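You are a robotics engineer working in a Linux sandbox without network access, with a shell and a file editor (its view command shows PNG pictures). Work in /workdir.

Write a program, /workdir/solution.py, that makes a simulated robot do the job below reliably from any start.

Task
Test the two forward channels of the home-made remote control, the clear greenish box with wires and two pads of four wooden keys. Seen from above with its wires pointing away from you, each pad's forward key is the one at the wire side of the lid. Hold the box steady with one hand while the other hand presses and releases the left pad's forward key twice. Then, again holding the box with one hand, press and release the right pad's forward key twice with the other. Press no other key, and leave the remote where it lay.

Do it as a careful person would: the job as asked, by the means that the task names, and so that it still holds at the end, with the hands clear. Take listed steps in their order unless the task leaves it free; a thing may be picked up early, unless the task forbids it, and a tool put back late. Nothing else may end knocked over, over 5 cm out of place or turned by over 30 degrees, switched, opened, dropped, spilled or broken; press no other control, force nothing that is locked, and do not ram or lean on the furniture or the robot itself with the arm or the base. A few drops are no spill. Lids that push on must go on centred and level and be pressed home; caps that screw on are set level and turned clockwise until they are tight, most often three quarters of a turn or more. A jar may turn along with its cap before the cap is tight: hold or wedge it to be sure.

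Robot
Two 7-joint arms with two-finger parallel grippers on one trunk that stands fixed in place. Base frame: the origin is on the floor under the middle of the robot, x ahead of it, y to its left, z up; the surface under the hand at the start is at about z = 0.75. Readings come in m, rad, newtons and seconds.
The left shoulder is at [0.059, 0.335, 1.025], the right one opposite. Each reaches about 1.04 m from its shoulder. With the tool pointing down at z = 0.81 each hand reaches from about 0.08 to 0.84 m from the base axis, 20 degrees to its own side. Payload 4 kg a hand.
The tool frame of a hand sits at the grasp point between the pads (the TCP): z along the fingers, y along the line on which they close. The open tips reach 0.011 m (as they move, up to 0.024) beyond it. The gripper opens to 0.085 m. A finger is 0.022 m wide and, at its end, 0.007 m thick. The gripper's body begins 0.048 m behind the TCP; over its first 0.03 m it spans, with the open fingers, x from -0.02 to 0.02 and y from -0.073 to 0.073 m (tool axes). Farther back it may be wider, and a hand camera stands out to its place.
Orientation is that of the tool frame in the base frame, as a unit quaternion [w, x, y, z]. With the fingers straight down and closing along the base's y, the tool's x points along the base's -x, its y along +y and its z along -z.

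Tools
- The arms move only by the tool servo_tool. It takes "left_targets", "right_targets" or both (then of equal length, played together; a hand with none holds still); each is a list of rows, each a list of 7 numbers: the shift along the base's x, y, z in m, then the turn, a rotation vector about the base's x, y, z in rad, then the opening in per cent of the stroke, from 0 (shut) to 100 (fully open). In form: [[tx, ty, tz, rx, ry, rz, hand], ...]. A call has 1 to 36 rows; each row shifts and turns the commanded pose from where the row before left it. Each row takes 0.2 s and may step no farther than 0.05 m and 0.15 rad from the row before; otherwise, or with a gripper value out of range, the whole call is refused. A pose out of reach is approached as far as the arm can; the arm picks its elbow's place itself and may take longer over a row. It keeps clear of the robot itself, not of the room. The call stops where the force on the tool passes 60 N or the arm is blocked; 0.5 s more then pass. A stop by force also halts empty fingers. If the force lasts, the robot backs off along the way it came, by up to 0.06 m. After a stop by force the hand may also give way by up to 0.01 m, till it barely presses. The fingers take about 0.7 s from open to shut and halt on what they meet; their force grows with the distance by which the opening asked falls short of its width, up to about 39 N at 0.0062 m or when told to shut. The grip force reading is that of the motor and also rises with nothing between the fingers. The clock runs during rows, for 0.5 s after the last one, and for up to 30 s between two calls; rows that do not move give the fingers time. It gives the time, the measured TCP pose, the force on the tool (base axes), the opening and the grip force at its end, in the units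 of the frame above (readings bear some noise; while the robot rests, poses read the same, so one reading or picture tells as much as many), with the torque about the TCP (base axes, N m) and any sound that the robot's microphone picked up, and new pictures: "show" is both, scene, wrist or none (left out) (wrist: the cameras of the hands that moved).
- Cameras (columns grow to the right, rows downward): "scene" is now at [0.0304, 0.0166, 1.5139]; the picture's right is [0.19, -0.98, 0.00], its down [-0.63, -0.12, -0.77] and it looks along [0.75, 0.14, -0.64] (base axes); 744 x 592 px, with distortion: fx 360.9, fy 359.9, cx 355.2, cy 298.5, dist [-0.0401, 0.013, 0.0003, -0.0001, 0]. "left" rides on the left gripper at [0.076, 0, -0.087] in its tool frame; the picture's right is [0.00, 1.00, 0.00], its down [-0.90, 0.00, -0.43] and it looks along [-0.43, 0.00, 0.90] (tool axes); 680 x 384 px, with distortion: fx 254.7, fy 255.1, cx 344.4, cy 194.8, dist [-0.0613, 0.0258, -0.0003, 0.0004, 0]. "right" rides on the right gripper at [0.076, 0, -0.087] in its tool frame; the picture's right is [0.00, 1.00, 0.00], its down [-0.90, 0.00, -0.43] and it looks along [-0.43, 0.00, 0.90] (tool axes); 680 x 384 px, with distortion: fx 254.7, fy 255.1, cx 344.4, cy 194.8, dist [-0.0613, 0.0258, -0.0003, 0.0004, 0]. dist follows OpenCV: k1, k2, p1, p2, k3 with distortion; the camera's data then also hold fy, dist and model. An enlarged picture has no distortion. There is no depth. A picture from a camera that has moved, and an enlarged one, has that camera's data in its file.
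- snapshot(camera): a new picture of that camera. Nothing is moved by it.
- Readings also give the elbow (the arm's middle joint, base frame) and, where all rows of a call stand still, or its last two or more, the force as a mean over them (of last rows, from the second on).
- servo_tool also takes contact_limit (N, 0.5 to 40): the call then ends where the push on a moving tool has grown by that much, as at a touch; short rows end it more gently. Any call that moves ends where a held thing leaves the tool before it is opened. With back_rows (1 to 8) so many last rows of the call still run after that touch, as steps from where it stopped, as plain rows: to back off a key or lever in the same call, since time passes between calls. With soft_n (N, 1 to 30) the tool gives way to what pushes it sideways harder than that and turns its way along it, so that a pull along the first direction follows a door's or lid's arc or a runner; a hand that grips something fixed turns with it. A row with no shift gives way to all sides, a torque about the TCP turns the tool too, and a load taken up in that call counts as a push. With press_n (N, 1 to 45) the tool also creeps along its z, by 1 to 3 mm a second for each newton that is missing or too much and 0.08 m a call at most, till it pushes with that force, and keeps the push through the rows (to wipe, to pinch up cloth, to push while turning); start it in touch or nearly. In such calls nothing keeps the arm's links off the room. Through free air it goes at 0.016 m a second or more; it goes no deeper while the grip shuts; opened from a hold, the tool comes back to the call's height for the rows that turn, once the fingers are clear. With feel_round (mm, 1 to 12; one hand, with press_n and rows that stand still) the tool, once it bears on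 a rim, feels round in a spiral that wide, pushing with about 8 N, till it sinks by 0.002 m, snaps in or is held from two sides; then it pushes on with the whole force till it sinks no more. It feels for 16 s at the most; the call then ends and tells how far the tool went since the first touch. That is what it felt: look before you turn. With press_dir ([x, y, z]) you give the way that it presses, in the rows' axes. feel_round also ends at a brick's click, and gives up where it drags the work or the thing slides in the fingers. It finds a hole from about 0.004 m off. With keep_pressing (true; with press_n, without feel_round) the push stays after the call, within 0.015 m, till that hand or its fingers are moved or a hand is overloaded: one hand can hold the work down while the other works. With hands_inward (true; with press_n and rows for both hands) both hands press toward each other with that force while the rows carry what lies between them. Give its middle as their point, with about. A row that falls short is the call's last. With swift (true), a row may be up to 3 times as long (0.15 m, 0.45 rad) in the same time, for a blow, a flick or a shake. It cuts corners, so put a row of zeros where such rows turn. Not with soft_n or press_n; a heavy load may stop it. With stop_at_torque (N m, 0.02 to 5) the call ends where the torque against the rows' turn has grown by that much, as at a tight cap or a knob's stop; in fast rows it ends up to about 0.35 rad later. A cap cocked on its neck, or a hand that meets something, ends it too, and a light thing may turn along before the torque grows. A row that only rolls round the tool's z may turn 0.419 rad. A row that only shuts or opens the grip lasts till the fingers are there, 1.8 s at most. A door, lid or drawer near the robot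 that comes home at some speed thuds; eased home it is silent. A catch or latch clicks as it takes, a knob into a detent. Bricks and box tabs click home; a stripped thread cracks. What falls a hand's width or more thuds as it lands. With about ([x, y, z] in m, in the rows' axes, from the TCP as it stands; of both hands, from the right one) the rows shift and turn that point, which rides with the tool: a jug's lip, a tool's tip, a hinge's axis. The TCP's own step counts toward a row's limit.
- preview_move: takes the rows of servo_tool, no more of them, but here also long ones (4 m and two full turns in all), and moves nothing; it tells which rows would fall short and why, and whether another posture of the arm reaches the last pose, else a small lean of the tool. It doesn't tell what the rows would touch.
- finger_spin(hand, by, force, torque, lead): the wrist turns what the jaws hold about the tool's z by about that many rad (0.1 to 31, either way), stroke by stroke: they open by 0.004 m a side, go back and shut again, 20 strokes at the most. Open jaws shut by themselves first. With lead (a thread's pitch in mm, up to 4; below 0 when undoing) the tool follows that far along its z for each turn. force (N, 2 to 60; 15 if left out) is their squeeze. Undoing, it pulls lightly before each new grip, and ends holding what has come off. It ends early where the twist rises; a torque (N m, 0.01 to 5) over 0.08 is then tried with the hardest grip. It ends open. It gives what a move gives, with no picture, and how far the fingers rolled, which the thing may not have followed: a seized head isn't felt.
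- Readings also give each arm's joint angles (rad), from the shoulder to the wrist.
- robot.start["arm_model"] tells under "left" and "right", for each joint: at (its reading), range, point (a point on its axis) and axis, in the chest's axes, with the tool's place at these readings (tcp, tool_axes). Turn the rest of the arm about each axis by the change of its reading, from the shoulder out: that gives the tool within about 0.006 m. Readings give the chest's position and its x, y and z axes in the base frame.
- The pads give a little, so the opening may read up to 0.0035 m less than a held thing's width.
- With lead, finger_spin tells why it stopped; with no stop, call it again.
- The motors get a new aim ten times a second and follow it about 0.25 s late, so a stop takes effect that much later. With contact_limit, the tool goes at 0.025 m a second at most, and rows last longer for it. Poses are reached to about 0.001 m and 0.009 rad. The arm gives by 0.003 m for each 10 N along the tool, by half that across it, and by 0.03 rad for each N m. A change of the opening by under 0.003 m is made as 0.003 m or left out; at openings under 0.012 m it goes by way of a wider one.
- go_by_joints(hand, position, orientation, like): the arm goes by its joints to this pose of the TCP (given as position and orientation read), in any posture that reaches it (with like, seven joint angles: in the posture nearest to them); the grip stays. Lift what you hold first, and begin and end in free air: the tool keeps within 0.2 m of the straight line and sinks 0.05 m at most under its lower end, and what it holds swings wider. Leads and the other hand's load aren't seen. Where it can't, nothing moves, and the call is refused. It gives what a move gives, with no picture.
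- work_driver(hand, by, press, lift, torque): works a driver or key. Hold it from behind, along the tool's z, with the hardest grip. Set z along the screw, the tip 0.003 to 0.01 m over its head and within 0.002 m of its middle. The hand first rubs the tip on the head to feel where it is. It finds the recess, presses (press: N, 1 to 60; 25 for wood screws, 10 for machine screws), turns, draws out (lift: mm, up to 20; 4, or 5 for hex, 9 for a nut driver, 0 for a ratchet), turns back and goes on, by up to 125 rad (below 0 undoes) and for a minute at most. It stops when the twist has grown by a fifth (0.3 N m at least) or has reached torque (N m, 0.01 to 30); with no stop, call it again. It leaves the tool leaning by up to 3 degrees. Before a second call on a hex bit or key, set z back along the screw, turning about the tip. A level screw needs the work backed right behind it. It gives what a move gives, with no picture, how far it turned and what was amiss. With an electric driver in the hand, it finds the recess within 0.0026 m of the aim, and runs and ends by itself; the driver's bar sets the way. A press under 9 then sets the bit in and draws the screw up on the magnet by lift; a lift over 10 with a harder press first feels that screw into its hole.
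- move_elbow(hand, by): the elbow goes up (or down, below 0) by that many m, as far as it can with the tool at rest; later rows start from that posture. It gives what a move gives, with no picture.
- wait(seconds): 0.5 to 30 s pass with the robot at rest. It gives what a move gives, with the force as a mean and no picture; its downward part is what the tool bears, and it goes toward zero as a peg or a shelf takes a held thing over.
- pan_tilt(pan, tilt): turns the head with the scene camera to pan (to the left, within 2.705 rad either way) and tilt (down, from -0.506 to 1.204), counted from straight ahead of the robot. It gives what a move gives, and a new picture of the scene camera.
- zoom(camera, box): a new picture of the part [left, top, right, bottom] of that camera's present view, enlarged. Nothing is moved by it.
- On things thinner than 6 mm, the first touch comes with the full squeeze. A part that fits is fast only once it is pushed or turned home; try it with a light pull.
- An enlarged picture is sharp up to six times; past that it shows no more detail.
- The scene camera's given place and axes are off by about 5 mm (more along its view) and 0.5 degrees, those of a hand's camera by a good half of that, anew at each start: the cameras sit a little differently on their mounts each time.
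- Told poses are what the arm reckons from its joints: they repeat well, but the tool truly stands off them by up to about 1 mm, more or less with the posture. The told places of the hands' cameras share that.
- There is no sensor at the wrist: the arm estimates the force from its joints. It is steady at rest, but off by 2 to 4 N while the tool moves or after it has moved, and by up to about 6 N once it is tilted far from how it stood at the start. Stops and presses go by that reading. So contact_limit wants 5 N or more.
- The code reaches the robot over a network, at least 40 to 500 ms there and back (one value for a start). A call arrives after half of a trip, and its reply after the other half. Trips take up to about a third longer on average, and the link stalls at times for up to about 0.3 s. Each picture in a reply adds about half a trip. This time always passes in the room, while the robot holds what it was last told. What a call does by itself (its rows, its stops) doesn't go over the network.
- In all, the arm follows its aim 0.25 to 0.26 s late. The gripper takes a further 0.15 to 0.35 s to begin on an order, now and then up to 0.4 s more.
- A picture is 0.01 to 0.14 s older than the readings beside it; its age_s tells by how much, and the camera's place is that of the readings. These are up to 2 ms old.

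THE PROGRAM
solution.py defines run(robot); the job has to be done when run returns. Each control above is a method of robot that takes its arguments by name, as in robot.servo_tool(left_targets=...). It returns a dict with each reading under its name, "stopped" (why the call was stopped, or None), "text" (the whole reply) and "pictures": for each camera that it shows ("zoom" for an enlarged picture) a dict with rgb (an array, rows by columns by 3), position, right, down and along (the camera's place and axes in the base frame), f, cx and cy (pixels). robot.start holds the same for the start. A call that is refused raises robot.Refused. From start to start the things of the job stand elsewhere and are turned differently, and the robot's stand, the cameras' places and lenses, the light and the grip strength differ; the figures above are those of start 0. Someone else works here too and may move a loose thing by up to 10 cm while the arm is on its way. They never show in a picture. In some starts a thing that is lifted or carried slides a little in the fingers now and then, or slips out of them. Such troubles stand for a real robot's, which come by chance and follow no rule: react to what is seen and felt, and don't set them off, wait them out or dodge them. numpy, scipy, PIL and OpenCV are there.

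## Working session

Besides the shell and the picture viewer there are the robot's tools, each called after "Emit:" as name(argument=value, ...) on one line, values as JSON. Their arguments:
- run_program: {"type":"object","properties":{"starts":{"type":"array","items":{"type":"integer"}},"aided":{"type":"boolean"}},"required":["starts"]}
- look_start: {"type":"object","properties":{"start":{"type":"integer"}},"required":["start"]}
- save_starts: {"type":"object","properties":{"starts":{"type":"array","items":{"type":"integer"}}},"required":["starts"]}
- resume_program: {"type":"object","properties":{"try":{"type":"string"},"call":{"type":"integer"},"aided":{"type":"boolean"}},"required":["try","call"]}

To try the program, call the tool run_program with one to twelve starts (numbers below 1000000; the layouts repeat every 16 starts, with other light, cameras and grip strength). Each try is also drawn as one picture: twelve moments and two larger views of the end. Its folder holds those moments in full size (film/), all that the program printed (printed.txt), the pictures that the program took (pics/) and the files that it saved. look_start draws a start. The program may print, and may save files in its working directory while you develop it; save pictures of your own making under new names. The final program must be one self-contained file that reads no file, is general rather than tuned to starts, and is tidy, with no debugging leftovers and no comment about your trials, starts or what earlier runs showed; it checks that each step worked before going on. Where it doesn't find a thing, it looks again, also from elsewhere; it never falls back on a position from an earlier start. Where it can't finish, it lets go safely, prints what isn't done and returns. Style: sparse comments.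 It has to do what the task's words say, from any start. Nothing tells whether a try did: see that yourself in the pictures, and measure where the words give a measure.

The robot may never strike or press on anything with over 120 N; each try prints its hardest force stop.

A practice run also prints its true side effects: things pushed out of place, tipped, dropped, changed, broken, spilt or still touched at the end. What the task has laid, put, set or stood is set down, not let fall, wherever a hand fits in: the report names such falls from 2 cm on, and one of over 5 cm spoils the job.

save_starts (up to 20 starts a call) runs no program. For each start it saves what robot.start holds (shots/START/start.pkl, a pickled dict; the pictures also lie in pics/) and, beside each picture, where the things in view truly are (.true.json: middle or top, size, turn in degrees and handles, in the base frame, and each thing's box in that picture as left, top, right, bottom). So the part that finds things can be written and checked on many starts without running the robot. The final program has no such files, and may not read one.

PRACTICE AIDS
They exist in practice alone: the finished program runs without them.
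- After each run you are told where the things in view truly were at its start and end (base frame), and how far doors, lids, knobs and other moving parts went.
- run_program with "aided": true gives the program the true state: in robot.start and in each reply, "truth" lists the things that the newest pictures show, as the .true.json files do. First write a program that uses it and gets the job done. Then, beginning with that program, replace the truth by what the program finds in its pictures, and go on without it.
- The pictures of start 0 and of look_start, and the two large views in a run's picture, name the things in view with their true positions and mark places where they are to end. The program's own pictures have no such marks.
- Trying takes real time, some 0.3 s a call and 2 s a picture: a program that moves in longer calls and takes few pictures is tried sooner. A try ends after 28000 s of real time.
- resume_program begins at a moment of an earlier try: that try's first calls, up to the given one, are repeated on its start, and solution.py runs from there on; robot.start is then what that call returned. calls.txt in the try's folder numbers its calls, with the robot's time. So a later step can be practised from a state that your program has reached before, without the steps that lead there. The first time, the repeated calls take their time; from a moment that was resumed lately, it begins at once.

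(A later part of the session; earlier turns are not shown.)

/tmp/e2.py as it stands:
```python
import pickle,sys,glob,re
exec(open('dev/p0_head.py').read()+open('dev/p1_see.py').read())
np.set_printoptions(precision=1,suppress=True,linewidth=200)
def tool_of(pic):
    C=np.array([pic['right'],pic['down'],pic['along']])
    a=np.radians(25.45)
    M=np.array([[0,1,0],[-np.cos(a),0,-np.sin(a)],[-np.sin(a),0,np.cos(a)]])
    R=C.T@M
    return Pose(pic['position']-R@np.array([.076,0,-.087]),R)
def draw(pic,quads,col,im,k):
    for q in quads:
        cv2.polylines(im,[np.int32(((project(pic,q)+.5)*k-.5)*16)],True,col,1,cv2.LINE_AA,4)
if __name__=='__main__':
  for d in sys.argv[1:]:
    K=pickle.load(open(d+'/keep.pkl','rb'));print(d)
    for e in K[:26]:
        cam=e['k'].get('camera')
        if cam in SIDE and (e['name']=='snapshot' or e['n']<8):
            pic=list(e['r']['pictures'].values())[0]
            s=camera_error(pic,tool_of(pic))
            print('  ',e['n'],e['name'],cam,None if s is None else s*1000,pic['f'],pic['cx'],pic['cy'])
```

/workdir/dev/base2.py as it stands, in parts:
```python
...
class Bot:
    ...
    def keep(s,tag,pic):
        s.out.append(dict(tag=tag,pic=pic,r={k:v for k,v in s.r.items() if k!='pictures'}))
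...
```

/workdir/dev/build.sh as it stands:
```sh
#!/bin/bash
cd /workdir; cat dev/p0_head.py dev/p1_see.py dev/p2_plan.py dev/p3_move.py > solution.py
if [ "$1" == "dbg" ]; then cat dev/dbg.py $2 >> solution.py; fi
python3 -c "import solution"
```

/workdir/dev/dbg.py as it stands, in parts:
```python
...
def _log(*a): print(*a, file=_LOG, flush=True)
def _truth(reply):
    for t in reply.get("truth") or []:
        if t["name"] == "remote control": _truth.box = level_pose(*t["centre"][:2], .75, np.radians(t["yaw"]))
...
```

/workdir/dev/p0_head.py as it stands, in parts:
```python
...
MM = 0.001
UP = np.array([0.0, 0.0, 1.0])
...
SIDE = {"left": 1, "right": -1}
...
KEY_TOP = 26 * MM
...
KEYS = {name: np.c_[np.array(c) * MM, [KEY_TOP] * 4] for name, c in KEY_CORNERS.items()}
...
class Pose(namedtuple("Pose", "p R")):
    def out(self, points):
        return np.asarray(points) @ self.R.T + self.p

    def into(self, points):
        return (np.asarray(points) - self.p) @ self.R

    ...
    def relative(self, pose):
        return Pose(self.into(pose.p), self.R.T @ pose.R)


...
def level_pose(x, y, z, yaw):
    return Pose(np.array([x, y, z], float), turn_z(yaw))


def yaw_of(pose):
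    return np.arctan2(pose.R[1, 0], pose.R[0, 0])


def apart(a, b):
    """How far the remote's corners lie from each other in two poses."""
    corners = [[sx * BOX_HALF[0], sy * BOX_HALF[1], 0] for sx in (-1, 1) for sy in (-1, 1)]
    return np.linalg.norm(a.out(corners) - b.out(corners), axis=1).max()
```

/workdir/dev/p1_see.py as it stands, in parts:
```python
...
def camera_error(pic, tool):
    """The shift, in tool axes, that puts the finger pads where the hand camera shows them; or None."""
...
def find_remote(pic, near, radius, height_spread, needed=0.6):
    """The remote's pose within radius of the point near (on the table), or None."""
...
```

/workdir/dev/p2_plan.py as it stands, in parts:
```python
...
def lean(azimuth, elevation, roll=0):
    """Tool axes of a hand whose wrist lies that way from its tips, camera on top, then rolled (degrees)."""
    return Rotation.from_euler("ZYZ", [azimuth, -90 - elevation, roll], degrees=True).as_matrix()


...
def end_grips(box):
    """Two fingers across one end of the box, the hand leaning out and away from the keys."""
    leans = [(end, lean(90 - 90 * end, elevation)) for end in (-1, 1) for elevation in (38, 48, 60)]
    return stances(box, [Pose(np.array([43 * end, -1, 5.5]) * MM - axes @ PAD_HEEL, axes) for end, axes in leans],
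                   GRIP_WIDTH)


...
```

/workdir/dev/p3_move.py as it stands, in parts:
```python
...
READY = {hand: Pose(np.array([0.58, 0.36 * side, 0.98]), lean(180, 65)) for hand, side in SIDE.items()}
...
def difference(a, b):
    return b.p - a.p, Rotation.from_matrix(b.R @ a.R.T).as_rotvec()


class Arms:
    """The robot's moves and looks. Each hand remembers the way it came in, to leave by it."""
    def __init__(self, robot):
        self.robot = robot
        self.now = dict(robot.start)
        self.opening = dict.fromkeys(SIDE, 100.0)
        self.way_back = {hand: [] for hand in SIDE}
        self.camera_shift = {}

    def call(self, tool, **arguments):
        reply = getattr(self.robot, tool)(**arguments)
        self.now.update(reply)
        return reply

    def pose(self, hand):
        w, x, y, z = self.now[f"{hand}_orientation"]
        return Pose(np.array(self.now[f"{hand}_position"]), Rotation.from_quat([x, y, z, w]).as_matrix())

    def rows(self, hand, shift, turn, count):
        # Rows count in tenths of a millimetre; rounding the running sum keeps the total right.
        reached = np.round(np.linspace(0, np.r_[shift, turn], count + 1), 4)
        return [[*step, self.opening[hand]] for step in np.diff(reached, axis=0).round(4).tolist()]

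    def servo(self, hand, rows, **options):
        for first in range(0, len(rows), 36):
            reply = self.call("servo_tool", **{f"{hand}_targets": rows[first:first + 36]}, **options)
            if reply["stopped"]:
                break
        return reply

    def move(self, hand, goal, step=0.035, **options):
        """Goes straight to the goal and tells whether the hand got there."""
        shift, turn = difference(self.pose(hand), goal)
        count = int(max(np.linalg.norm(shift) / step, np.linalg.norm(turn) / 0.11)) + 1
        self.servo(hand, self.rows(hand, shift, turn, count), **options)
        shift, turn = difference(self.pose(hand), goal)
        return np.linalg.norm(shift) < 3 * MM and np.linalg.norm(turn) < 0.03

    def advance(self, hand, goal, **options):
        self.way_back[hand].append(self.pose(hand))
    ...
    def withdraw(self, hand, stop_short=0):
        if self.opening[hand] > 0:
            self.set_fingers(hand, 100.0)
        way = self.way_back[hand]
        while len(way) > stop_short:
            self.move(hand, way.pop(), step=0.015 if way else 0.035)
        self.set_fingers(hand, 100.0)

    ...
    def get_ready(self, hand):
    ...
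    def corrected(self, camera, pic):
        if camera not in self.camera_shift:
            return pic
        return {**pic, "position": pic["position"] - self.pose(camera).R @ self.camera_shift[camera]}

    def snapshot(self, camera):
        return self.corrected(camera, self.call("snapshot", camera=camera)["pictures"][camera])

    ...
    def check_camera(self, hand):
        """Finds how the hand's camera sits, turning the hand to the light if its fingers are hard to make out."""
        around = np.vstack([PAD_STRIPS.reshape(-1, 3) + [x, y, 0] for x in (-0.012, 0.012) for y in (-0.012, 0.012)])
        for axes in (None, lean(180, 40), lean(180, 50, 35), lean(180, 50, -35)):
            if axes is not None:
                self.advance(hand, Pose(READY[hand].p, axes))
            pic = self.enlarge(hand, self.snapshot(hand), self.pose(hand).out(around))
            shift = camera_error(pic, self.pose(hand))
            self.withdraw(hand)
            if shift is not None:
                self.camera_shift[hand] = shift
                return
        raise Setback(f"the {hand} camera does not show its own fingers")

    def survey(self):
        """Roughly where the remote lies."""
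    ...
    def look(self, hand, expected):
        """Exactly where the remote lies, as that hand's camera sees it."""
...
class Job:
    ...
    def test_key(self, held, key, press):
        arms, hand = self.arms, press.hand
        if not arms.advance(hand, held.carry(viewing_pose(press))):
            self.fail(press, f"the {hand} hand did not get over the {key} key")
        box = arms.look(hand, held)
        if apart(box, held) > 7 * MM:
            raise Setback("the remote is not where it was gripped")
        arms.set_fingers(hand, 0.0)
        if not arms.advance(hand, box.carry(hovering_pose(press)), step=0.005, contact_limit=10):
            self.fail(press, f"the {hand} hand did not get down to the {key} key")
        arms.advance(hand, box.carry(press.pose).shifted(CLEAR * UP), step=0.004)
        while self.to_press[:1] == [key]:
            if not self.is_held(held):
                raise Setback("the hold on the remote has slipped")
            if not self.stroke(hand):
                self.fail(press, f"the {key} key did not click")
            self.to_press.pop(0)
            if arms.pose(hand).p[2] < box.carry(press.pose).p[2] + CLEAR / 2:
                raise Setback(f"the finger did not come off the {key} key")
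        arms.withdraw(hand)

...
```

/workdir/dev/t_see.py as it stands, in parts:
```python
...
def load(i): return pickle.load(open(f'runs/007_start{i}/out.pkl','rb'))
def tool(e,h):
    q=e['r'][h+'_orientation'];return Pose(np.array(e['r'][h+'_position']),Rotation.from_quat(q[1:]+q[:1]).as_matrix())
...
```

```bash
cd /workdir; cat > /tmp/e3.py <<'E'
exec(open('/tmp/e2.py').read().split("if __name__")[0])
ims=[]
for d,n in (('runs/021_start3',16),('runs/021_start3',37),('runs/021_start8',21),('runs/021_start4',None)):
    K=pickle.load(open(d+'/keep.pkl','rb'))
    e=[e for e in K if e['name']=='zoom' and (e['n']==n or n is None and e['n']>20)][0]
    pic=e['r']['pictures']['zoom']
    T=[t for t in e['r'].get('truth') or [] if t['name']=='remote control']
    tb=level_pose(*T[0]['centre'][:2],.75,np.radians(T[0]['yaw']))
    b=find_remote(pic,tb.p,.03,.01)
    im=pic['rgb'].copy()
    draw(pic,[b.out(q) for q in KEYS.values()],(255,0,0),im,1)
    print(d,n,e['k'],im.shape,tb.relative(b).p*1000)
    c=np.zeros((480,700,3),np.uint8);im=im[:480,:700];c[:im.shape[0],:im.shape[1]]=im;ims.append(c)
cv2.imwrite('/tmp/o.png',np.vstack([np.hstack(ims[:2]),np.hstack(ims[2:])])[...,::-1])
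E
python3 /tmp/e3.py
```

```text
runs/021_start3 16 {'camera': 'right', 'box': [300, 119, 414, 305]} (385, 680, 3) [3.6 3.3 7.1]
runs/021_start3 37 {'camera': 'left', 'box': [297, 171, 415, 325]} (385, 680, 3) [-0.7 -2.   5.5]
runs/021_start8 21 {'camera': 'right', 'box': [292, 120, 398, 295]} (385, 680, 3) [-5.5 -3.  -1.4]
runs/021_start4 None {'camera': 'left', 'box': [226, 146, 360, 210]} (385, 680, 3) [-0.2 -1.2  1.2]
```

View /tmp/o.png

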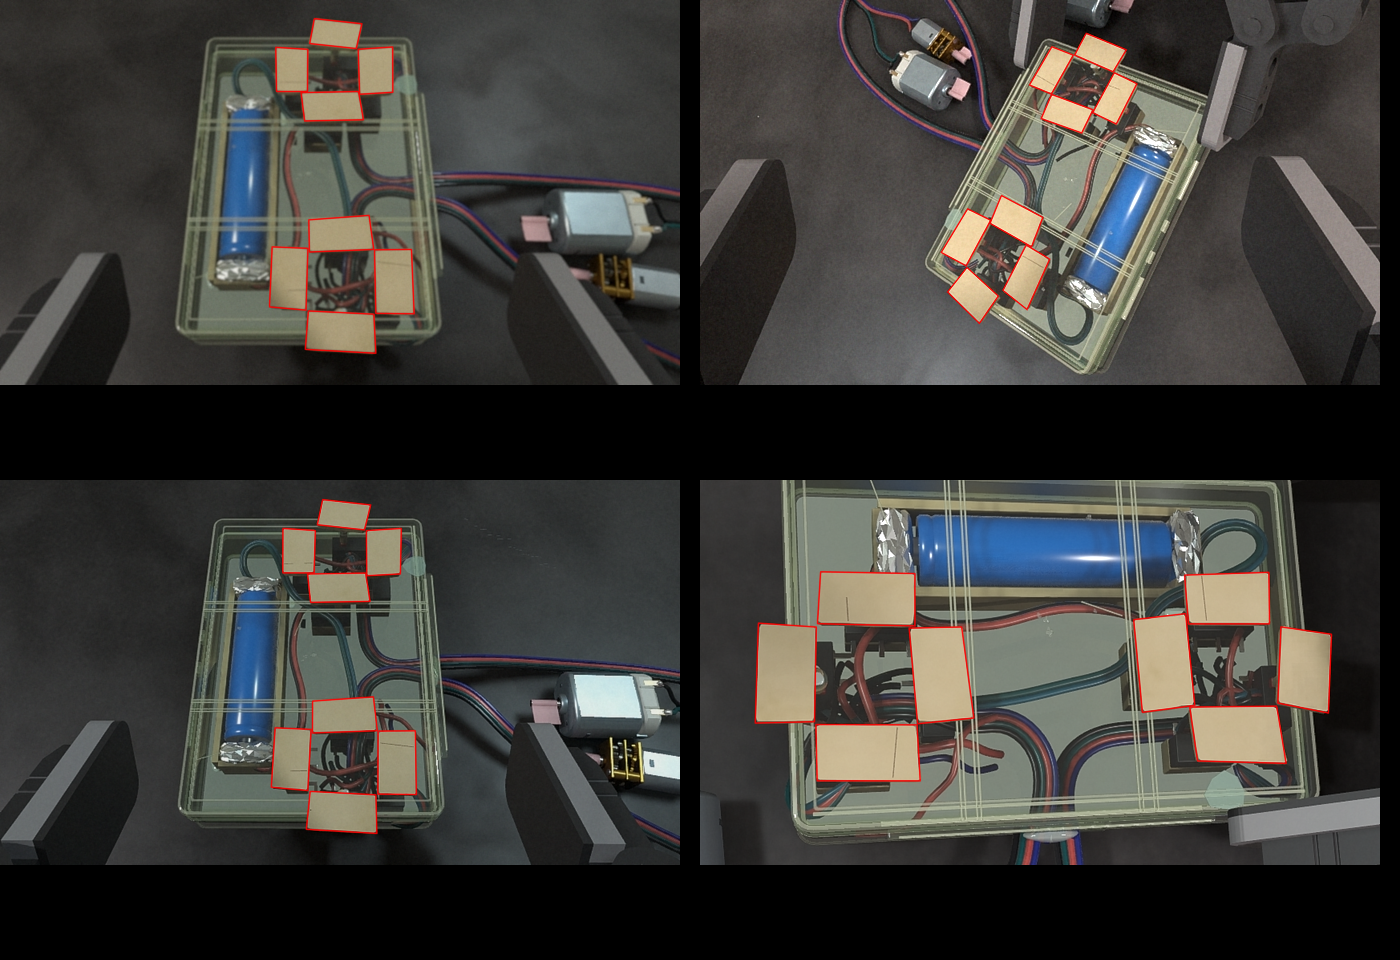

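```bash
cd /workdir; python3 dev/sumlog.py -v runs/012_start* runs/008_start0 | cut -c1-700; ls dev; grep -n "hover" runs/012_start2/log.txt | head -3
```

```text
== runs/012_start2 Setback: the right hand has no firm hold of the remote | Both forward keys clicked twice; the remote lies within 3 mm of where it was.
  looks r 0.8 -0.3 -0.2 0.8 a0.94 | r 0.8 -0.3 -0.3 0.7 a0.98 | r 0.7 -0.1 -0.5 0.7 a0.94 | r -0.1 -0.3 -0.4 0. a1.0 | r 0.2 -0.3 -0.2 0. a1.0 | r 0.1 -0.2 -0.5 0.1 a0.91 | l -0.3 -0.5 1.5 -0.4 a0.98 | l 0.2 -0.7 1.2 -0.5 a1.0 | r 0.4 0.3 -0.1 0.1 a1.0
  strokes 798.4/6.0N** 805.3/1.1N 798.2/6.0N** 805.8/0.4N 799.7/4.2N** 806.5/-0.7N 799.7/3.7N** 806.1/-0.7N
   cal 1.6 0.3 0.6 | cal 3.4 0.1 -2.8 | survey -10.4 -5.4 0. -0.1 | left forward grip r183,38,0 l103,50,-50 9.6 | left forward grip r184,38,0 l104,50,-50 9.6 | GRIP op 0.07 1.7 F -1.6 1.6 1.8 | survey -10.1 -5.5 0. -0.9 | left forward grip r182,48,0 l92,50,-70 8.0 | left forward grip r183,48,0 l93,43,-70 6.4 | GRIP op 0.0703 18.6 F -2.1 3.1 1.4 | hover l -0.3 0.9 1.4 -0.4 a0.67 | hover r 0.2 0.4 -0.2 0. a0.77 | right forward grip r183,48,0 l123,50,-70 33.9 | hover l -0.4 -2.3 0.4 1. a0.31 | hover r 0.2 0.3 -0.3 0.1 a0.8
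== runs/012_start5 Both forward keys clicked twice; the remote lies within 3 mm of where it was.
  looks l -0.8 0.8 1.4 0.1 a1.0 | l -0.5 0.7 1.2 0.1 a1.0 | r -0.1 -1.3 1.4 -0.3 a1.0 | r 1.9 1.6 0.5 -0.3 a1.0 | l -0.4 0.7 1.4 -0.3 a1.0
  strokes 799.7/0.7N** 807.4/-0.5N 799.7/1.9N** 807.4/1.2N 800.4/3.1N**** 807.8/1.2N 800.4/5.1N**** 808.1/2.0N
   cal 1.7 -2.3 -1.  | cal 1.9 1. -1.2 | survey -3.5 1.4 0. -0.2 | left forward grip l136,38,0 r196,50,50 42.9 | GRIP op 0.0701 42.9 F -1.5 -0.7 -0.3 | hover l 0. 0.6 1.1 -0.4 a0.91 | hover r 0. -1.1 0.9 -0.2 a0.0 | right forward grip l136,38,0 r246,50,30 8.8 | hover l 0.1 0.7 1.3 -0.2 a0.81 | hover r 1.9 1.7 0.4 -0.3 a0.88
== runs/012_start7 Both forward keys clicked twice; the remote lies within 3 mm of where it was.
  looks r 0.9 0. -0.3 -0.4 a1.0 | r 1. -0. -0.6 -0.4 a1.0 | r 1.3 -0.2 -0.8 -0.4 a1.0 | l -1.1 0.2 -0.9 0.4 a1.0 | l 0.2 1.5 0.1 0.5 a0.98 | r 1.1 0.8 -0.5 0.2 a1.0
  strokes 801.3/5.6N** 806.3/-0.2N 801.3/5.7N** 806.8/0.0N 798.3/3.7N** 805.6/-0.5N 798.1/3.8N** 805.3/-0.6N
   cal -0.4 1.8 -1.5 | cal 1.4 -1. 4.7 | survey 5.5 -11.1 0. -0.4 | left forward grip r250,38,0 l160,57,0 42.5 | GRIP op 0.07 28.5 F 7.3 -3.4 1.5 | hover l -0.4 0.4 -0.9 0.4 a0.0 | hover r 1.6 0.7 -0.8 0.3 a0.84 | right forward grip r250,38,0 l120,35,30 8.8 | hover l 0.2 2. -0.7 0.2 a0.0 | hover r 1.7 0.9 -0.6 0.3 a0.0
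== runs/012_start9 Both forward keys clicked twice; the remote lies within 1 mm of where it was.
  looks l -0.5 0.9 -0.1 -0.1 a0.95 | l -0.8 1. -0.2 -0.1 a0.97 | l -0.6 1. -0.4 -0.1 a1.0 | r -0.8 -0.5 -1.1 0.4 a0.91 | r -0.9 -0.6 -0.9 0.5 a1.0 | l -1. 1.4 -0.1 0.2 a0.95
  strokes 799.9/3.3N** 805.3/-0.5N 799.9/2.8N** 806.4/-0.2N 799.4/4.6N** 806.2/0.5N 799.7/3.9N** 805.6/0.8N
   cal 4.7 0.6 -1.2 | cal -0.2 -3.7 4.5 | survey 7. -9.1 0. 0.3 | left forward grip l174,38,0 r224,50,50 32.4 | GRIP op 0.0718 17.3 F 1.0 -0.5 1.1 | hover l -0.7 0.5 -0.2 0.2 a0.73 | hover r -0.3 -1.2 -1.1 0.3 a0.0 | right forward grip l174,38,0 r254,50,50 7.9 | hover l -0.8 0.6 -0.2 0.3 a0.72 | hover r -0.5 -1.2 -0.8 0.5 a0.7
== runs/008_start0 Both forward keys clicked twice; the remote lies within 3 mm of where it was.
  looks l 0.9 0.5 2. 0.1 a0.97 | l 0.6 0.6 1.6 0.1 a0.92 | l 0.6 0.2 1.8 0.1 a1.0 | r 0.7 0.6 3.6 0.3 a1.0 | r 1.6 -0.1 3.2 -0.5 a1.0 | l 0.9 0.3 1.5 -0.4 a0.92
  strokes 802.7/5.0N 801.3/4.8N** 800.9/6.5N 800.4/8.0N 811.2/1.7N 802.5/3.9N 801.4/3.8N** 800.8/5.7N 800.5/7.7N 811.5/1.8N** 802.6/4.2N 801.2/5.2N** 800.7/6.6N 800.3/8.0N 811.1/0.3N 802.8/4.1N 801.3/4.7N** 800.8/6.1N 800.5/7.5N 810.9/0.9N
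   cal -1.8 -1.6 3.6 | cal -1.6 0.4 3.8 | survey 8.8 -8. 0. -0.3 | left forward grip l99,38,0 r219,50,30 50.9 | !! 11 t29.9 move<advance<take_hold l 0.7455 -0.0454 0.8474 F 1.0 -3.4 -0.9 Fo -0.9 2.2 1.9 op 0.0851 0.1 J -0.1 1.3 -0.9 0.9 -0. 0.8 1.3 "left joints allow a turn about the tools z of: 2.094 -4.887" | !! 16 t35.5 move<take_hold l 0.7384 -0.055 0.8491 F -0.1 -2.4 -0.4 Fo -0.4 2.1 1.8 op 0.0851 0.1 J -0.1 1.3 -0.9 0.9 -0. 0.7 1.3 "left joints allow a turn about the tools z of: 2.094 -4.887" | !! 19 t39.0 move<advance<take_hold l 0.7386 -0.0557 0.8058 F -0.3 -3.4 0.7 Fo -0.3 2.1 1.8 op 0.0851 0.0 J -0.1 1.4 -0.9 0.9 -0. 0.7 1.4 "left joints allow a turn about the tools z of: 2.094 -4.
base.py
base2.py
build.sh
dbg.py
mont.py
p0_head.py
p1_see.py
p2_plan.py
p3_move.py
rect.py
sumlog.py
t_flip.py
t_see.py
48:## hover view left ('err', array([-0.3,  0.9,  1.4, -0.4]), array([ 0.807, -0.001,  0.751])) 0.67
49:## hover view right ('err', array([ 0.2,  0.4, -0.2,  0. ]), array([ 0.807, -0.002,  0.75 ])) 0.77
65:## hover view left ('err', array([-0.4, -2.3,  0.4,  1. ]), array([ 0.807, -0.004,  0.75 ])) 0.31
```

```bash
cd /workdir; cat > /tmp/x1.py <<'E'

def _run(robot):
    arms = Arms(robot)
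    for h in SIDE: arms.get_ready(h)
    for h in SIDE: arms.check_camera(h)
    box = arms.survey()
    for h, azs in (("left", (149, 110)), ("right", (211, 250))):
        for az in azs:
            R = lean(az, 55)
            spot = box.out([0, 0.005, KEY_TOP])
            for d in (0.045, 0.09, 0.15, 0.22):
                arms.move(h, Pose(spot + 0.02 * UP - d * R[:, 2], R))
                try: b = arms.look(h, box)
                except Setback: print(h, az, d, "none"); continue
                e = (b.p - _truth.box.p) @ arms.pose(h).R * 1000
                print(h, az, d, "tool-axes err", e.round(1), "base", ((b.p - _truth.box.p) * 1000).round(1), round(np.degrees(yaw_of(b)), 2))
        arms.move(h, READY[h])
E
dev/build.sh dbg /tmp/x1.py
```

```text
(no output)
```

Emit:
run_program(starts=[3], aided=true)

```text
start 3: the program ran to its end; ended at 73 s after 58 calls; force stops 0; side effects: none; picture: runs/022_start3/film.png
truly, at the start (base frame, m): remote control middle [0.758, -0.026, 0.76], turned -121.0 degrees; right pad forward key middle [0.758, -0.066, 0.775], slid to -0.0 (shut 0.0, open 0.002); craft stick offcut middle [0.775, 0.352, 0.751], turned 10.0 degrees; lithium cell middle [0.74, -0.015, 0.759], turned -121.0 degrees; near gear motor middle [0.751, -0.128, 0.755], turned 79.0 degrees; right pad outer key middle [0.739, -0.069, 0.775], slid to -0.0 (shut 0.0, open 0.002); craft stick middle [0.84, 0.235, 0.751], turned -87.0 degrees; right pad reverse key middle [0.734, -0.051, 0.775], slid to -0.0 (shut 0.0, open 0.002); near small motor flag middle [0.753, -0.106, 0.758], turned to -0.0 degrees (shut 0.0, open 360.0); near small motor middle [0.758, -0.108, 0.758], turned 61.0 degrees; craft stick middle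 [0.847, 0.262, 0.751], turned -80.0 degrees; remote control lid middle [0.757, -0.024, 0.77], turned to -0.0 degrees (shut 0.0, open 125.0); craft stick middle [0.84, 0.316, 0.751], turned -82.0 degrees; craft stick middle [0.854, 0.289, 0.751], turned -87.0 degrees; spare motor middle [0.785, -0.361, 0.758], turned -30.0 degrees; lithium cell middle [0.826, -0.265, 0.761], turned -89.0 degrees
truly, at the end (base frame, m): remote control middle [0.758, -0.026, 0.76], turned -121.0 degrees; left pad forward key middle [0.791, -0.009, 0.775], slid to -0.0 (shut 0.0, open 0.002); right pad forward key middle [0.758, -0.066, 0.775], slid to -0.0 (shut 0.0, open 0.002); spare motor middle [0.785, -0.361, 0.758], turned -30.0 degrees; spare motor middle [0.79, -0.46, 0.758], turned -110.0 degrees; lithium cell middle [0.826, -0.265, 0.761], turned -89.0 degrees; wire snippet middle [0.776, -0.525, 0.751], turned -120.0 degrees; solder coil middle [0.84, -0.39, 0.754], turned -90.0 degrees; craft stick middle [0.84, 0.316, 0.751], turned -82.0 degrees; near gear motor flag middle [0.729, -0.123, 0.755], turned to 0.0 degrees (shut 0.0, open 360.0); cardboard plate middle [0.85, 0.44, 0.751], turned -86.0 degrees; craft stick middle [0.854, 0.289, 0.751], turned -87.0 degrees; near gear motor middle [0.751, -0.128, 0.755], turned 79.0 degrees; cell tray middle [0.85, -0.265, 0.757], turned -90.0 degrees; craft stick middle [0.847, 0.262, 0.751], turned -80.0 degrees; craft stick middle [0.84, 0.235, 0.751], turned -87.0 degrees
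truly, parts that move: right pad forward key slides from 0 (shut) to 2 (open) mm: -0 at the start, -0 to -0 on the way, -0 at the end; right pad outer key slides from 0 (shut) to 2 (open) mm: -0 at the start, -0 to -0 on the way, -0 at the end; right pad reverse key slides from 0 (shut) to 2 (open) mm: -0 at the start, -0 to -0 on the way, -0 at the end; near small motor flag turns from 0 (shut) to 360 (open) degrees: -0 at the start, -0 to -0 on the way, -0 at the end; remote control lid turns from 0 (shut) to 125 (open) degrees: -0 at the start, -0 to -0 on the way, -0 at the end; left pad forward key slides from 0 (shut) to 2 (open) mm: -0 at the start, -0 to -0 on the way, -0 at the end; near gear motor flag turns from 0 (shut) to 360 (open) degrees: 0 at the start, 0 to 0 on the way, 0 at the end; left pad inner key slides from 0 (shut) to 2 (open) mm: -0 at the start, -0 to -0 on the way, -0 at the end
left 149 0.045 tool-axes err [ 1.3 -3.3 -0.1] base [2.5 2.3 0.8] -120.86
left 149 0.09 tool-axes err [ 1.5 -3.5 -0.2] base [2.7 2.5 1. ] -120.85
left 149 0.15 tool-axes err [ 1.5 -3.7 -0.3] base [2.8 2.6 1.1] -120.82
left 149 0.22 tool-axes err [ 1.8 -4.1 -0.4] base [3.2 2.9 1.3] -120.86
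left 110 0.045 tool-axes err [-0.3 -4.  -0.7] base [3.5 2.  0.4] -120.79
left 110 0.09 tool-axes err [ 0.2 -4.4 -0.8] base [4.  1.8 0.8] -120.81
left 110 0.15 tool-axes err [ 0.2 -4.6 -1.3] base [4.2 2.1 1.1] -120.82
left 110 0.22 tool-axes err [ 0.3 -5.2 -1.1] base [4.7 2.2 1.1] -120.84
right 211 0.045 tool-axes err [-1.   1.5 -0.2] base [-0.1 -1.8 -0.4] -121.55
right 211 0.09 tool-axes err [-0.9  1.3 -0.3] base [-0.1 -1.5 -0.3] -121.54
right 211 0.15 tool-axes err [-1.5  1.3 -0.4] base [-0.6 -1.9 -0.5] -121.55
right 211 0.22 tool-axes err [-1.6  1.3 -0.5] base [-0.7 -1.9 -0.5] -121.56
right 250 0.045 tool-axes err [-2.2  2.1 -0.7] base [ 1.2 -2.8 -0.7] -121.59
right 250 0.09 tool-axes err [-2.5  2.4 -1. ] base [ 1.4 -3.3 -0.6] -121.59
right 250 0.15 tool-axes err [-2.8  2.  -1.2] base [ 0.8 -3.5 -0.6] -121.57
right 250 0.22 tool-axes err [-3.   2.1 -1.3] base [ 0.9 -3.7 -0.7] -121.58
```

```bash
cd /workdir; cat > /tmp/e4.py <<'E'
exec(open('/tmp/e2.py').read().split("if __name__")[0])
np.set_printoptions(precision=2,suppress=True,linewidth=200)
def pose(r,h):
    w,x,y,z=r[h+'_orientation'];return Pose(np.array(r[h+'_position']),Rotation.from_quat([x,y,z,w]).as_matrix())
for s in (0,1,2,3,4,8):
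    r=pickle.load(open(f'shots/{s}/start.pkl','rb'))
    for h in SIDE:
        pic=r['pictures'][h];P=pose(r,h)
        print(s,h,P.into(pic['position'])*1000,np.array([pic['right'],pic['down'],pic['along']]).dot(P.R).round(4).ravel()*100,pic['f'],pic['cx'],pic['cy'])
for d in ('runs/021_start3','runs/021_start8','runs/021_start4'):
    print(*[l[:150] for l in open(d+'/log.txt')][:2],sep='\n')
    K=pickle.load(open(d+'/keep.pkl','rb'))
    for e in K[:5]:
        if e['name']=='snapshot':
            print(e['k'],tool_of(list(e['r']['pictures'].values())[0]).p*1000)
        if e['name']=='pan_tilt': print(e['r']['left_position'],e['r']['right_position'],e['r']['left_orientation'],e['r']['right_orientation'])
E
python3 /tmp/e4.py
```

```text
0 left [ 77.07  -0.25 -86.45] [  0.12 100.     0.06 -90.23   0.13 -43.1  -43.1   -0.01  90.23] 254.7 344.4 194.8
0 right [ 77.2  -1.  -87.3] [  0.01 100.     0.03 -90.23   0.02 -43.11 -43.11  -0.02  90.23] 254.7 344.4 194.8
1 left [ 76.6   1.1 -86.4] [  0.02 100.     0.01 -90.3    0.02 -42.96 -42.96  -0.01  90.3 ] 254.7 344.4 194.8
1 right [ 77.8   0.5 -87.3] [  0.13 100.    -0.01 -90.26   0.11 -43.06 -43.06   0.06  90.26] 254.7 344.4 194.8
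2 left [ 75.13   0.15 -86.55] [  0.04 100.     0.02 -90.26   0.05 -43.07 -43.07  -0.01  90.26] 254.7 344.4 194.8
2 right [ 75.33   1.85 -87.75] [  0.18 100.    -0.09 -90.28   0.13 -43.02 -43.02   0.16  90.28] 254.7 344.4 194.8
3 left [ 76.13  -0.94 -86.65] [  0.03 100.     0.1  -90.23   0.07 -43.11 -43.11  -0.07  90.23] 254.7 344.4 194.8
3 right [ 74.52  -0.47 -87.95] [  0.19 100.     0.09 -90.31   0.21 -42.96 -42.96  -0.    90.31] 254.7 344.4 194.8
4 left [ 75.6   0.3 -86.4] [ -0.01 100.    -0.02 -90.29  -0.02 -42.98 -42.98   0.02  90.29] 254.7 344.4 194.8
4 right [ 76.4    1.85 -87.5 ] [  0.09 100.     0.05 -90.28   0.09 -43.02 -43.02  -0.01  90.28] 254.7 344.4 194.8
8 left [ 75.3  -0.6 -86.7] [ -0.08 100.     0.11 -90.23  -0.02 -43.11 -43.11  -0.14  90.23] 254.7 344.4 194.8
8 right [ 75.     0.85 -87.4 ] [  0.   100.     0.06 -90.23   0.02 -43.12 -43.12  -0.05  90.23] 254.7 344.4 194.8
1 t7.5 get_ready l [0.5797, 0.3599, 0.9803] F [-2.8, -1.1, -0.4] Fo [0.1, 0.0, -0.1] op 0.0852 0.1 0.1 J [-0.1  0.3 -0.   1.8 -0.   0.6  0.1]  

2 t15.3 get_ready r [0.5798, -0.3598, 0.9798] F [-0.2, -0.8, 0.6] Fo [0.5, -2.1, -0.2] op 0.0852 0.0 0.0 J [-0.1  0.3 -0.1  1.8 -0.   0.6  0.1]  

{'camera': 'left'} [580.66 358.53 979.94]
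{'camera': 'right'} [ 582.17 -360.04  980.79]
[0.5797, 0.3599, 0.9801] [0.5799, -0.3598, 0.9799] [-0.001, 0.976, -0.001, 0.216] [-0.001, 0.976, 0.0, 0.216]
1 t7.7 get_ready l [0.58, 0.3601, 0.9796] F [0.6, -0.5, -1.2] Fo [-0.3, 0.3, 0.6] op 0.0852 0.0 0.1 J [-0.1  0.3 -0.   1.8 -0.   0.6  0.1]  

2 t15.3 get_ready r [0.5805, -0.3601, 0.98] F [1.7, -0.3, 1.0] Fo [-0.2, -0.3, -1.6] op 0.0852 0.0 0.0 J [-0.1  0.3 -0.1  1.8 -0.   0.6  0.1]  

{'camera': 'left'} [581.2  359.45 979.65]
{'camera': 'right'} [ 582.32 -358.9   980.69]
[0.58, 0.3599, 0.9799] [0.5805, -0.3601, 0.9799] [-0.001, 0.977, 0.0, 0.215] [-0.001, 0.976, 0.0, 0.217]
1 t8.3 get_ready l [0.5798, 0.3596, 0.9802] F [0.4, -1.2, -2.4] Fo [0.5, -0.4, 0.3] op 0.0852 0.0 0.0 J [-0.1  0.3 -0.   1.8 -0.1  0.6  0.1]  

2 t16.1 get_ready r [0.5803, -0.3596, 0.9803] F [0.6, 0.5, -0.8] Fo [-1.0, -2.0, -1.7] op 0.0852 0.0 0.1 J [-0.1  0.3 -0.   1.8 -0.   0.6  0.1]  

{'camera': 'left'} [581.28 360.38 979.97]
{'camera': 'right'} [ 580.65 -357.82  981.22]
[0.5799, 0.3596, 0.9802] [0.5803, -0.3595, 0.9803] [0.0, 0.976, -0.002, 0.218] [-0.001, 0.976, 0.002, 0.216]
```

```bash
cd /workdir; python3 - <<'E'
p='dev/p3_move.py'
s=open(p).read()
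s=s.replace('''        if camera not in self.camera_shift:
            return pic
        return {**pic, "position": pic["position"] - self.pose(camera).R @ self.camera_shift[camera]}

    def snapshot(self, camera):
''','''        if camera not in self.camera_place:
            return pic
        return {**pic, "position": self.pose(camera).out(self.camera_place[camera])}

    def snapshot(self, camera):
        self.call("wait", seconds=0.5)
''')
s=s.replace('''            shift = camera_error(pic, self.pose(hand))
            self.withdraw(hand)
            if shift is not None:
                self.camera_shift[hand] = shift
''','''            tool = self.pose(hand)
            shift = camera_error(pic, tool)
            self.withdraw(hand)
            if shift is not None:
                self.camera_place[hand] = tool.into(pic["position"]) - shift
''')
s=s.replace('camera_shift','camera_place')
open(p,'w').write(s)
p='dev/dbg.py'
s=open(p).read()
s=s.replace('camera_shift','camera_place').replace('''            else:
                _KEEP''','''            elif name == "wait":
                if r.get("heard"): _log(s.n, name, "HEARD", r["heard"])
            else:
                _KEEP''')
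open(p,'w').write(s)
E
sed -i 's/(0.045, 0.09, 0.15, 0.22)/(0.09,)/; s/(149, 110)/(200, 149, 110, 80)/; s/(211, 250)/(160, 211, 250, 280)/' /tmp/x1.py
dev/build.sh dbg /tmp/x1.py
```

```text
(no output)
```

Emit:
run_program(starts=[3,8], aided=true)

```text
start 3: the program ran to its end; ended at 73 s after 44 calls; force stops 0; side effects: none; picture: runs/023_start3/film.png
truly, at the start (base frame, m): remote control middle [0.758, -0.026, 0.76], turned -121.0 degrees; right pad forward key middle [0.758, -0.066, 0.775], slid to -0.0 (shut 0.0, open 0.002); craft stick offcut middle [0.775, 0.352, 0.751], turned 10.0 degrees; lithium cell middle [0.74, -0.015, 0.759], turned -121.0 degrees; near gear motor middle [0.751, -0.128, 0.755], turned 79.0 degrees; right pad outer key middle [0.739, -0.069, 0.775], slid to -0.0 (shut 0.0, open 0.002); craft stick middle [0.84, 0.235, 0.751], turned -87.0 degrees; right pad reverse key middle [0.734, -0.051, 0.775], slid to -0.0 (shut 0.0, open 0.002); near small motor flag middle [0.753, -0.106, 0.758], turned to -0.0 degrees (shut 0.0, open 360.0); near small motor middle [0.758, -0.108, 0.758], turned 61.0 degrees; craft stick middle [0.847, 0.262, 0.751], turned -80.0 degrees; remote control lid middle [0.757, -0.024, 0.77], turned to -0.0 degrees (shut 0.0, open 125.0); craft stick middle [0.84, 0.316, 0.751], turned -82.0 degrees; craft stick middle [0.854, 0.289, 0.751], turned -87.0 degrees; spare motor middle [0.785, -0.361, 0.758], turned -30.0 degrees; lithium cell middle [0.826, -0.265, 0.761], turned -89.0 degrees
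truly, at the end (base frame, m): remote control middle [0.758, -0.026, 0.76], turned -121.0 degrees; left pad forward key middle [0.791, -0.009, 0.775], slid to -0.0 (shut 0.0, open 0.002); right pad forward key middle [0.758, -0.066, 0.775], slid to -0.0 (shut 0.0, open 0.002); spare motor middle [0.785, -0.361, 0.758], turned -30.0 degrees; spare motor middle [0.79, -0.46, 0.758], turned -110.0 degrees; wire snippet middle [0.81, -0.33, 0.751], turned -70.0 degrees; lithium cell middle [0.826, -0.265, 0.761], turned -89.0 degrees; solder coil middle [0.84, -0.39, 0.754], turned -90.0 degrees; craft stick middle [0.84, 0.316, 0.751], turned -82.0 degrees; near gear motor flag middle [0.729, -0.123, 0.755], turned to 0.0 degrees (shut 0.0, open 360.0); cardboard plate middle [0.85, 0.44, 0.751], turned -86.0 degrees; craft stick middle [0.854, 0.289, 0.751], turned -87.0 degrees; near gear motor middle [0.751, -0.128, 0.755], turned 79.0 degrees; craft stick middle [0.847, 0.262, 0.751], turned -80.0 degrees; cell tray middle [0.85, -0.265, 0.757], turned -90.0 degrees; craft stick middle [0.84, 0.235, 0.751], turned -87.0 degrees
truly, parts that move: right pad forward key slides from 0 (shut) to 2 (open) mm: -0 at the start, -0 to -0 on the way, -0 at the end; right pad outer key slides from 0 (shut) to 2 (open) mm: -0 at the start, -0 to -0 on the way, -0 at the end; right pad reverse key slides from 0 (shut) to 2 (open) mm: -0 at the start, -0 to -0 on the way, -0 at the end; near small motor flag turns from 0 (shut) to 360 (open) degrees: -0 at the start, -0 to -0 on the way, -0 at the end; remote control lid turns from 0 (shut) to 125 (open) degrees: -0 at the start, -0 to -0 on the way, -0 at the end; left pad forward key slides from 0 (shut) to 2 (open) mm: -0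 at the start, -0 to -0 on the way, -0 at the end; near gear motor flag turns from 0 (shut) to 360 (open) degrees: 0 at the start, 0 to 0 on the way, 0 at the end; right pad inner key slides from 0 (shut) to 2 (open) mm: -0 at the start, -0 to -0 on the way, -0 at the end
left 200 0.09 tool-axes err [ 2.2 -1.1  0.2] base [1.4 1.7 1.1] -120.91
left 149 0.09 tool-axes err [ 1.  -3.  -0.1] base [2.2 2.2 0.7] -120.86
left 110 0.09 tool-axes err [-0.3 -3.  -1.4] base [2.4 2.  1. ] -120.85
left 80 0.09 tool-axes err [-0.5 -2.6 -1.9] base [2.7 1.3 1.3] -120.86
right 160 0.09 tool-axes err [-0.6 -0.3  0.2] base [-0.2  0.4 -0.5] -121.51
right 211 0.09 tool-axes err [-0.1 -0.1 -0.1] base [-0.2  0.   0.1] -121.56
right 250 0.09 tool-axes err [-0.7  0.6 -0.4] base [ 0.3 -1.  -0.1] -121.57
right 280 0.09 tool-axes err [-1.   0.5 -0.4] base [ 0.6 -1.  -0.2] -121.6

start 8: the program ran to its end; ended at 72 s after 44 calls; force stops 0; side effects: none; picture: runs/023_start8/film.png
truly, at the start (base frame, m): remote control middle [0.821, 0.105, 0.76], turned -109.0 degrees; left pad forward key middle [0.849, 0.129, 0.775], slid to -0.0 (shut 0.0, open 0.002); right pad forward key middle [0.829, 0.066, 0.775], slid to -0.0 (shut 0.0, open 0.002); spare motor middle [0.785, -0.361, 0.758], turned -30.0 degrees; lithium cell middle [0.826, -0.265, 0.761], turned -89.0 degrees; craft stick offcut middle [0.775, 0.352, 0.751], turned 10.0 degrees; cell tray middle [0.85, -0.265, 0.757], turned -90.0 degrees
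truly, at the end (base frame, m): remote control middle [0.821, 0.105, 0.76], turned -109.0 degrees; left pad forward key middle [0.849, 0.129, 0.775], slid to -0.0 (shut 0.0, open 0.002); right pad forward key middle [0.829, 0.066, 0.775], slid to -0.0 (shut 0.0, open 0.002); craft stick offcut middle [0.775, 0.352, 0.751], turned 10.0 degrees; spare motor middle [0.785, -0.361, 0.758], turned -30.0 degrees; spare motor middle [0.79, -0.46, 0.758], turned -110.0 degrees; lithium cell middle [0.826, -0.265, 0.761], turned -89.0 degrees; solder coil middle [0.84, -0.39, 0.754], turned -90.0 degrees; craft stick middle [0.84, 0.316, 0.751], turned -82.0 degrees; cardboard plate middle [0.85, 0.44, 0.751], turned -86.0 degrees; cell tray middle [0.85, -0.265, 0.757], turned -90.0 degrees; craft stick middle [0.854, 0.289, 0.751], turned -87.0 degrees; craft stick middle [0.847, 0.262, 0.751], turned -80.0 degrees; craft stick middle [0.84, 0.235, 0.751], turned -87.0 degrees; lithium cell middle [0.874, -0.265, 0.761], turned -89.0 degrees; left pad reverse key middle [0.824, 0.138, 0.775], slid to -0.0 (shut 0.0, open 0.002)
truly, parts that move: left pad forward key slides from 0 (shut) to 2 (open) mm: -0 at the start, -0 to -0 on the way, -0 at the end; right pad forward key slides from 0 (shut) to 2 (open) mm: -0 at the start, -0 to -0 on the way, -0 at the end; left pad reverse key slides from 0 (shut) to 2 (open) mm: -0 at the start, -0 to -0 on the way, -0 at the end; left pad outer key slides from 0 (shut) to 2 (open) mm: -0 at the start, -0 to -0 on the way, -0 at the end; left pad inner key slides from 0 (shut) to 2 (open) mm: -0 at the start, -0 to -0 on the way, -0 at the end; remote control lid turns from 0 (shut) to 125 (open) degrees: -0 at the start, -0 to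 -0 on the way, -0 at the end; right pad reverse key slides from 0 (shut) to 2 (open) mm: -0 at the start, -0 to -0 on the way, -0 at the end; right pad outer key slides from 0 (shut) to 2 (open) mm: -0 at the start, -0 to -0 on the way, -0 at the end
left 200 0.09 tool-axes err [-0.4 -0.2 -0.3] base [-0.5 -0.   0. ] -108.99
left 149 0.09 tool-axes err [-0.5 -0.4 -0.1] base [-0.2  0.5 -0.2] -109.0
left 110 0.09 tool-axes err [-0.2 -0.3 -0.5] base [0.1 0.5 0.3] -108.96
left 80 0.09 tool-axes err [-0.1 -0.4 -0.2] base [0.4 0.2 0.1] -108.97
right 160 0.09 tool-axes err [-1.   0.5  0. ] base [-1.  -0.2 -0.6] -109.34
right 211 0.09 tool-axes err [-0.9  0.1 -0.1] base [-0.6 -0.5 -0.4] -109.35
right 250 0.09 tool-axes err [-0.8  0.5  0.2] base [ 0.3 -0.6 -0.6] -109.37
right 280 0.09 tool-axes err [-0.5  0.4 -0. ] base [ 0.3 -0.5 -0.2] -109.34
```

```bash
cd /workdir; python3 - <<'E'
p='dev/p3_move.py'
s=open(p).read()
s=s.replace('''        self.servo(hand, self.rows(hand, shift, turn, count), **options)
        shift, turn = difference(self.pose(hand), goal)
        return np.linalg.norm(shift) < 3 * MM and np.linalg.norm(turn) < 0.03
''','''        self.servo(hand, self.rows(hand, shift, turn, count), **options)
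        if not self.is_at(hand, goal):
            self.pause()
        return self.is_at(hand, goal)
''')
s=s.replace('''    def rows(self, hand, shift, turn, count):''','''    def is_at(self, hand, goal):
        shift, turn = difference(self.pose(hand), goal)
        return np.linalg.norm(shift) < 3 * MM and np.linalg.norm(turn) < 0.03

    def pause(self):
        self.call("wait", seconds=0.5)

    def rows(self, hand, shift, turn, count):''')
s=s.replace('''    def snapshot(self, camera):
        self.call("wait", seconds=0.5)
''','''    def snapshot(self, camera):
        self.pause()
''')
s=s.replace("if apart(box, held) > 7 * MM:","if apart(box, held) > 11 * MM:")
open(p,'w').write(s)
p='dev/p2_plan.py'
s=open(p).read()
s=s.replace("[43 * end, -1, 5.5]","[43 * end, -2, 5.5]")
open(p,'w').write(s)
E
dev/build.sh dbg
```

```text
(no output)
```

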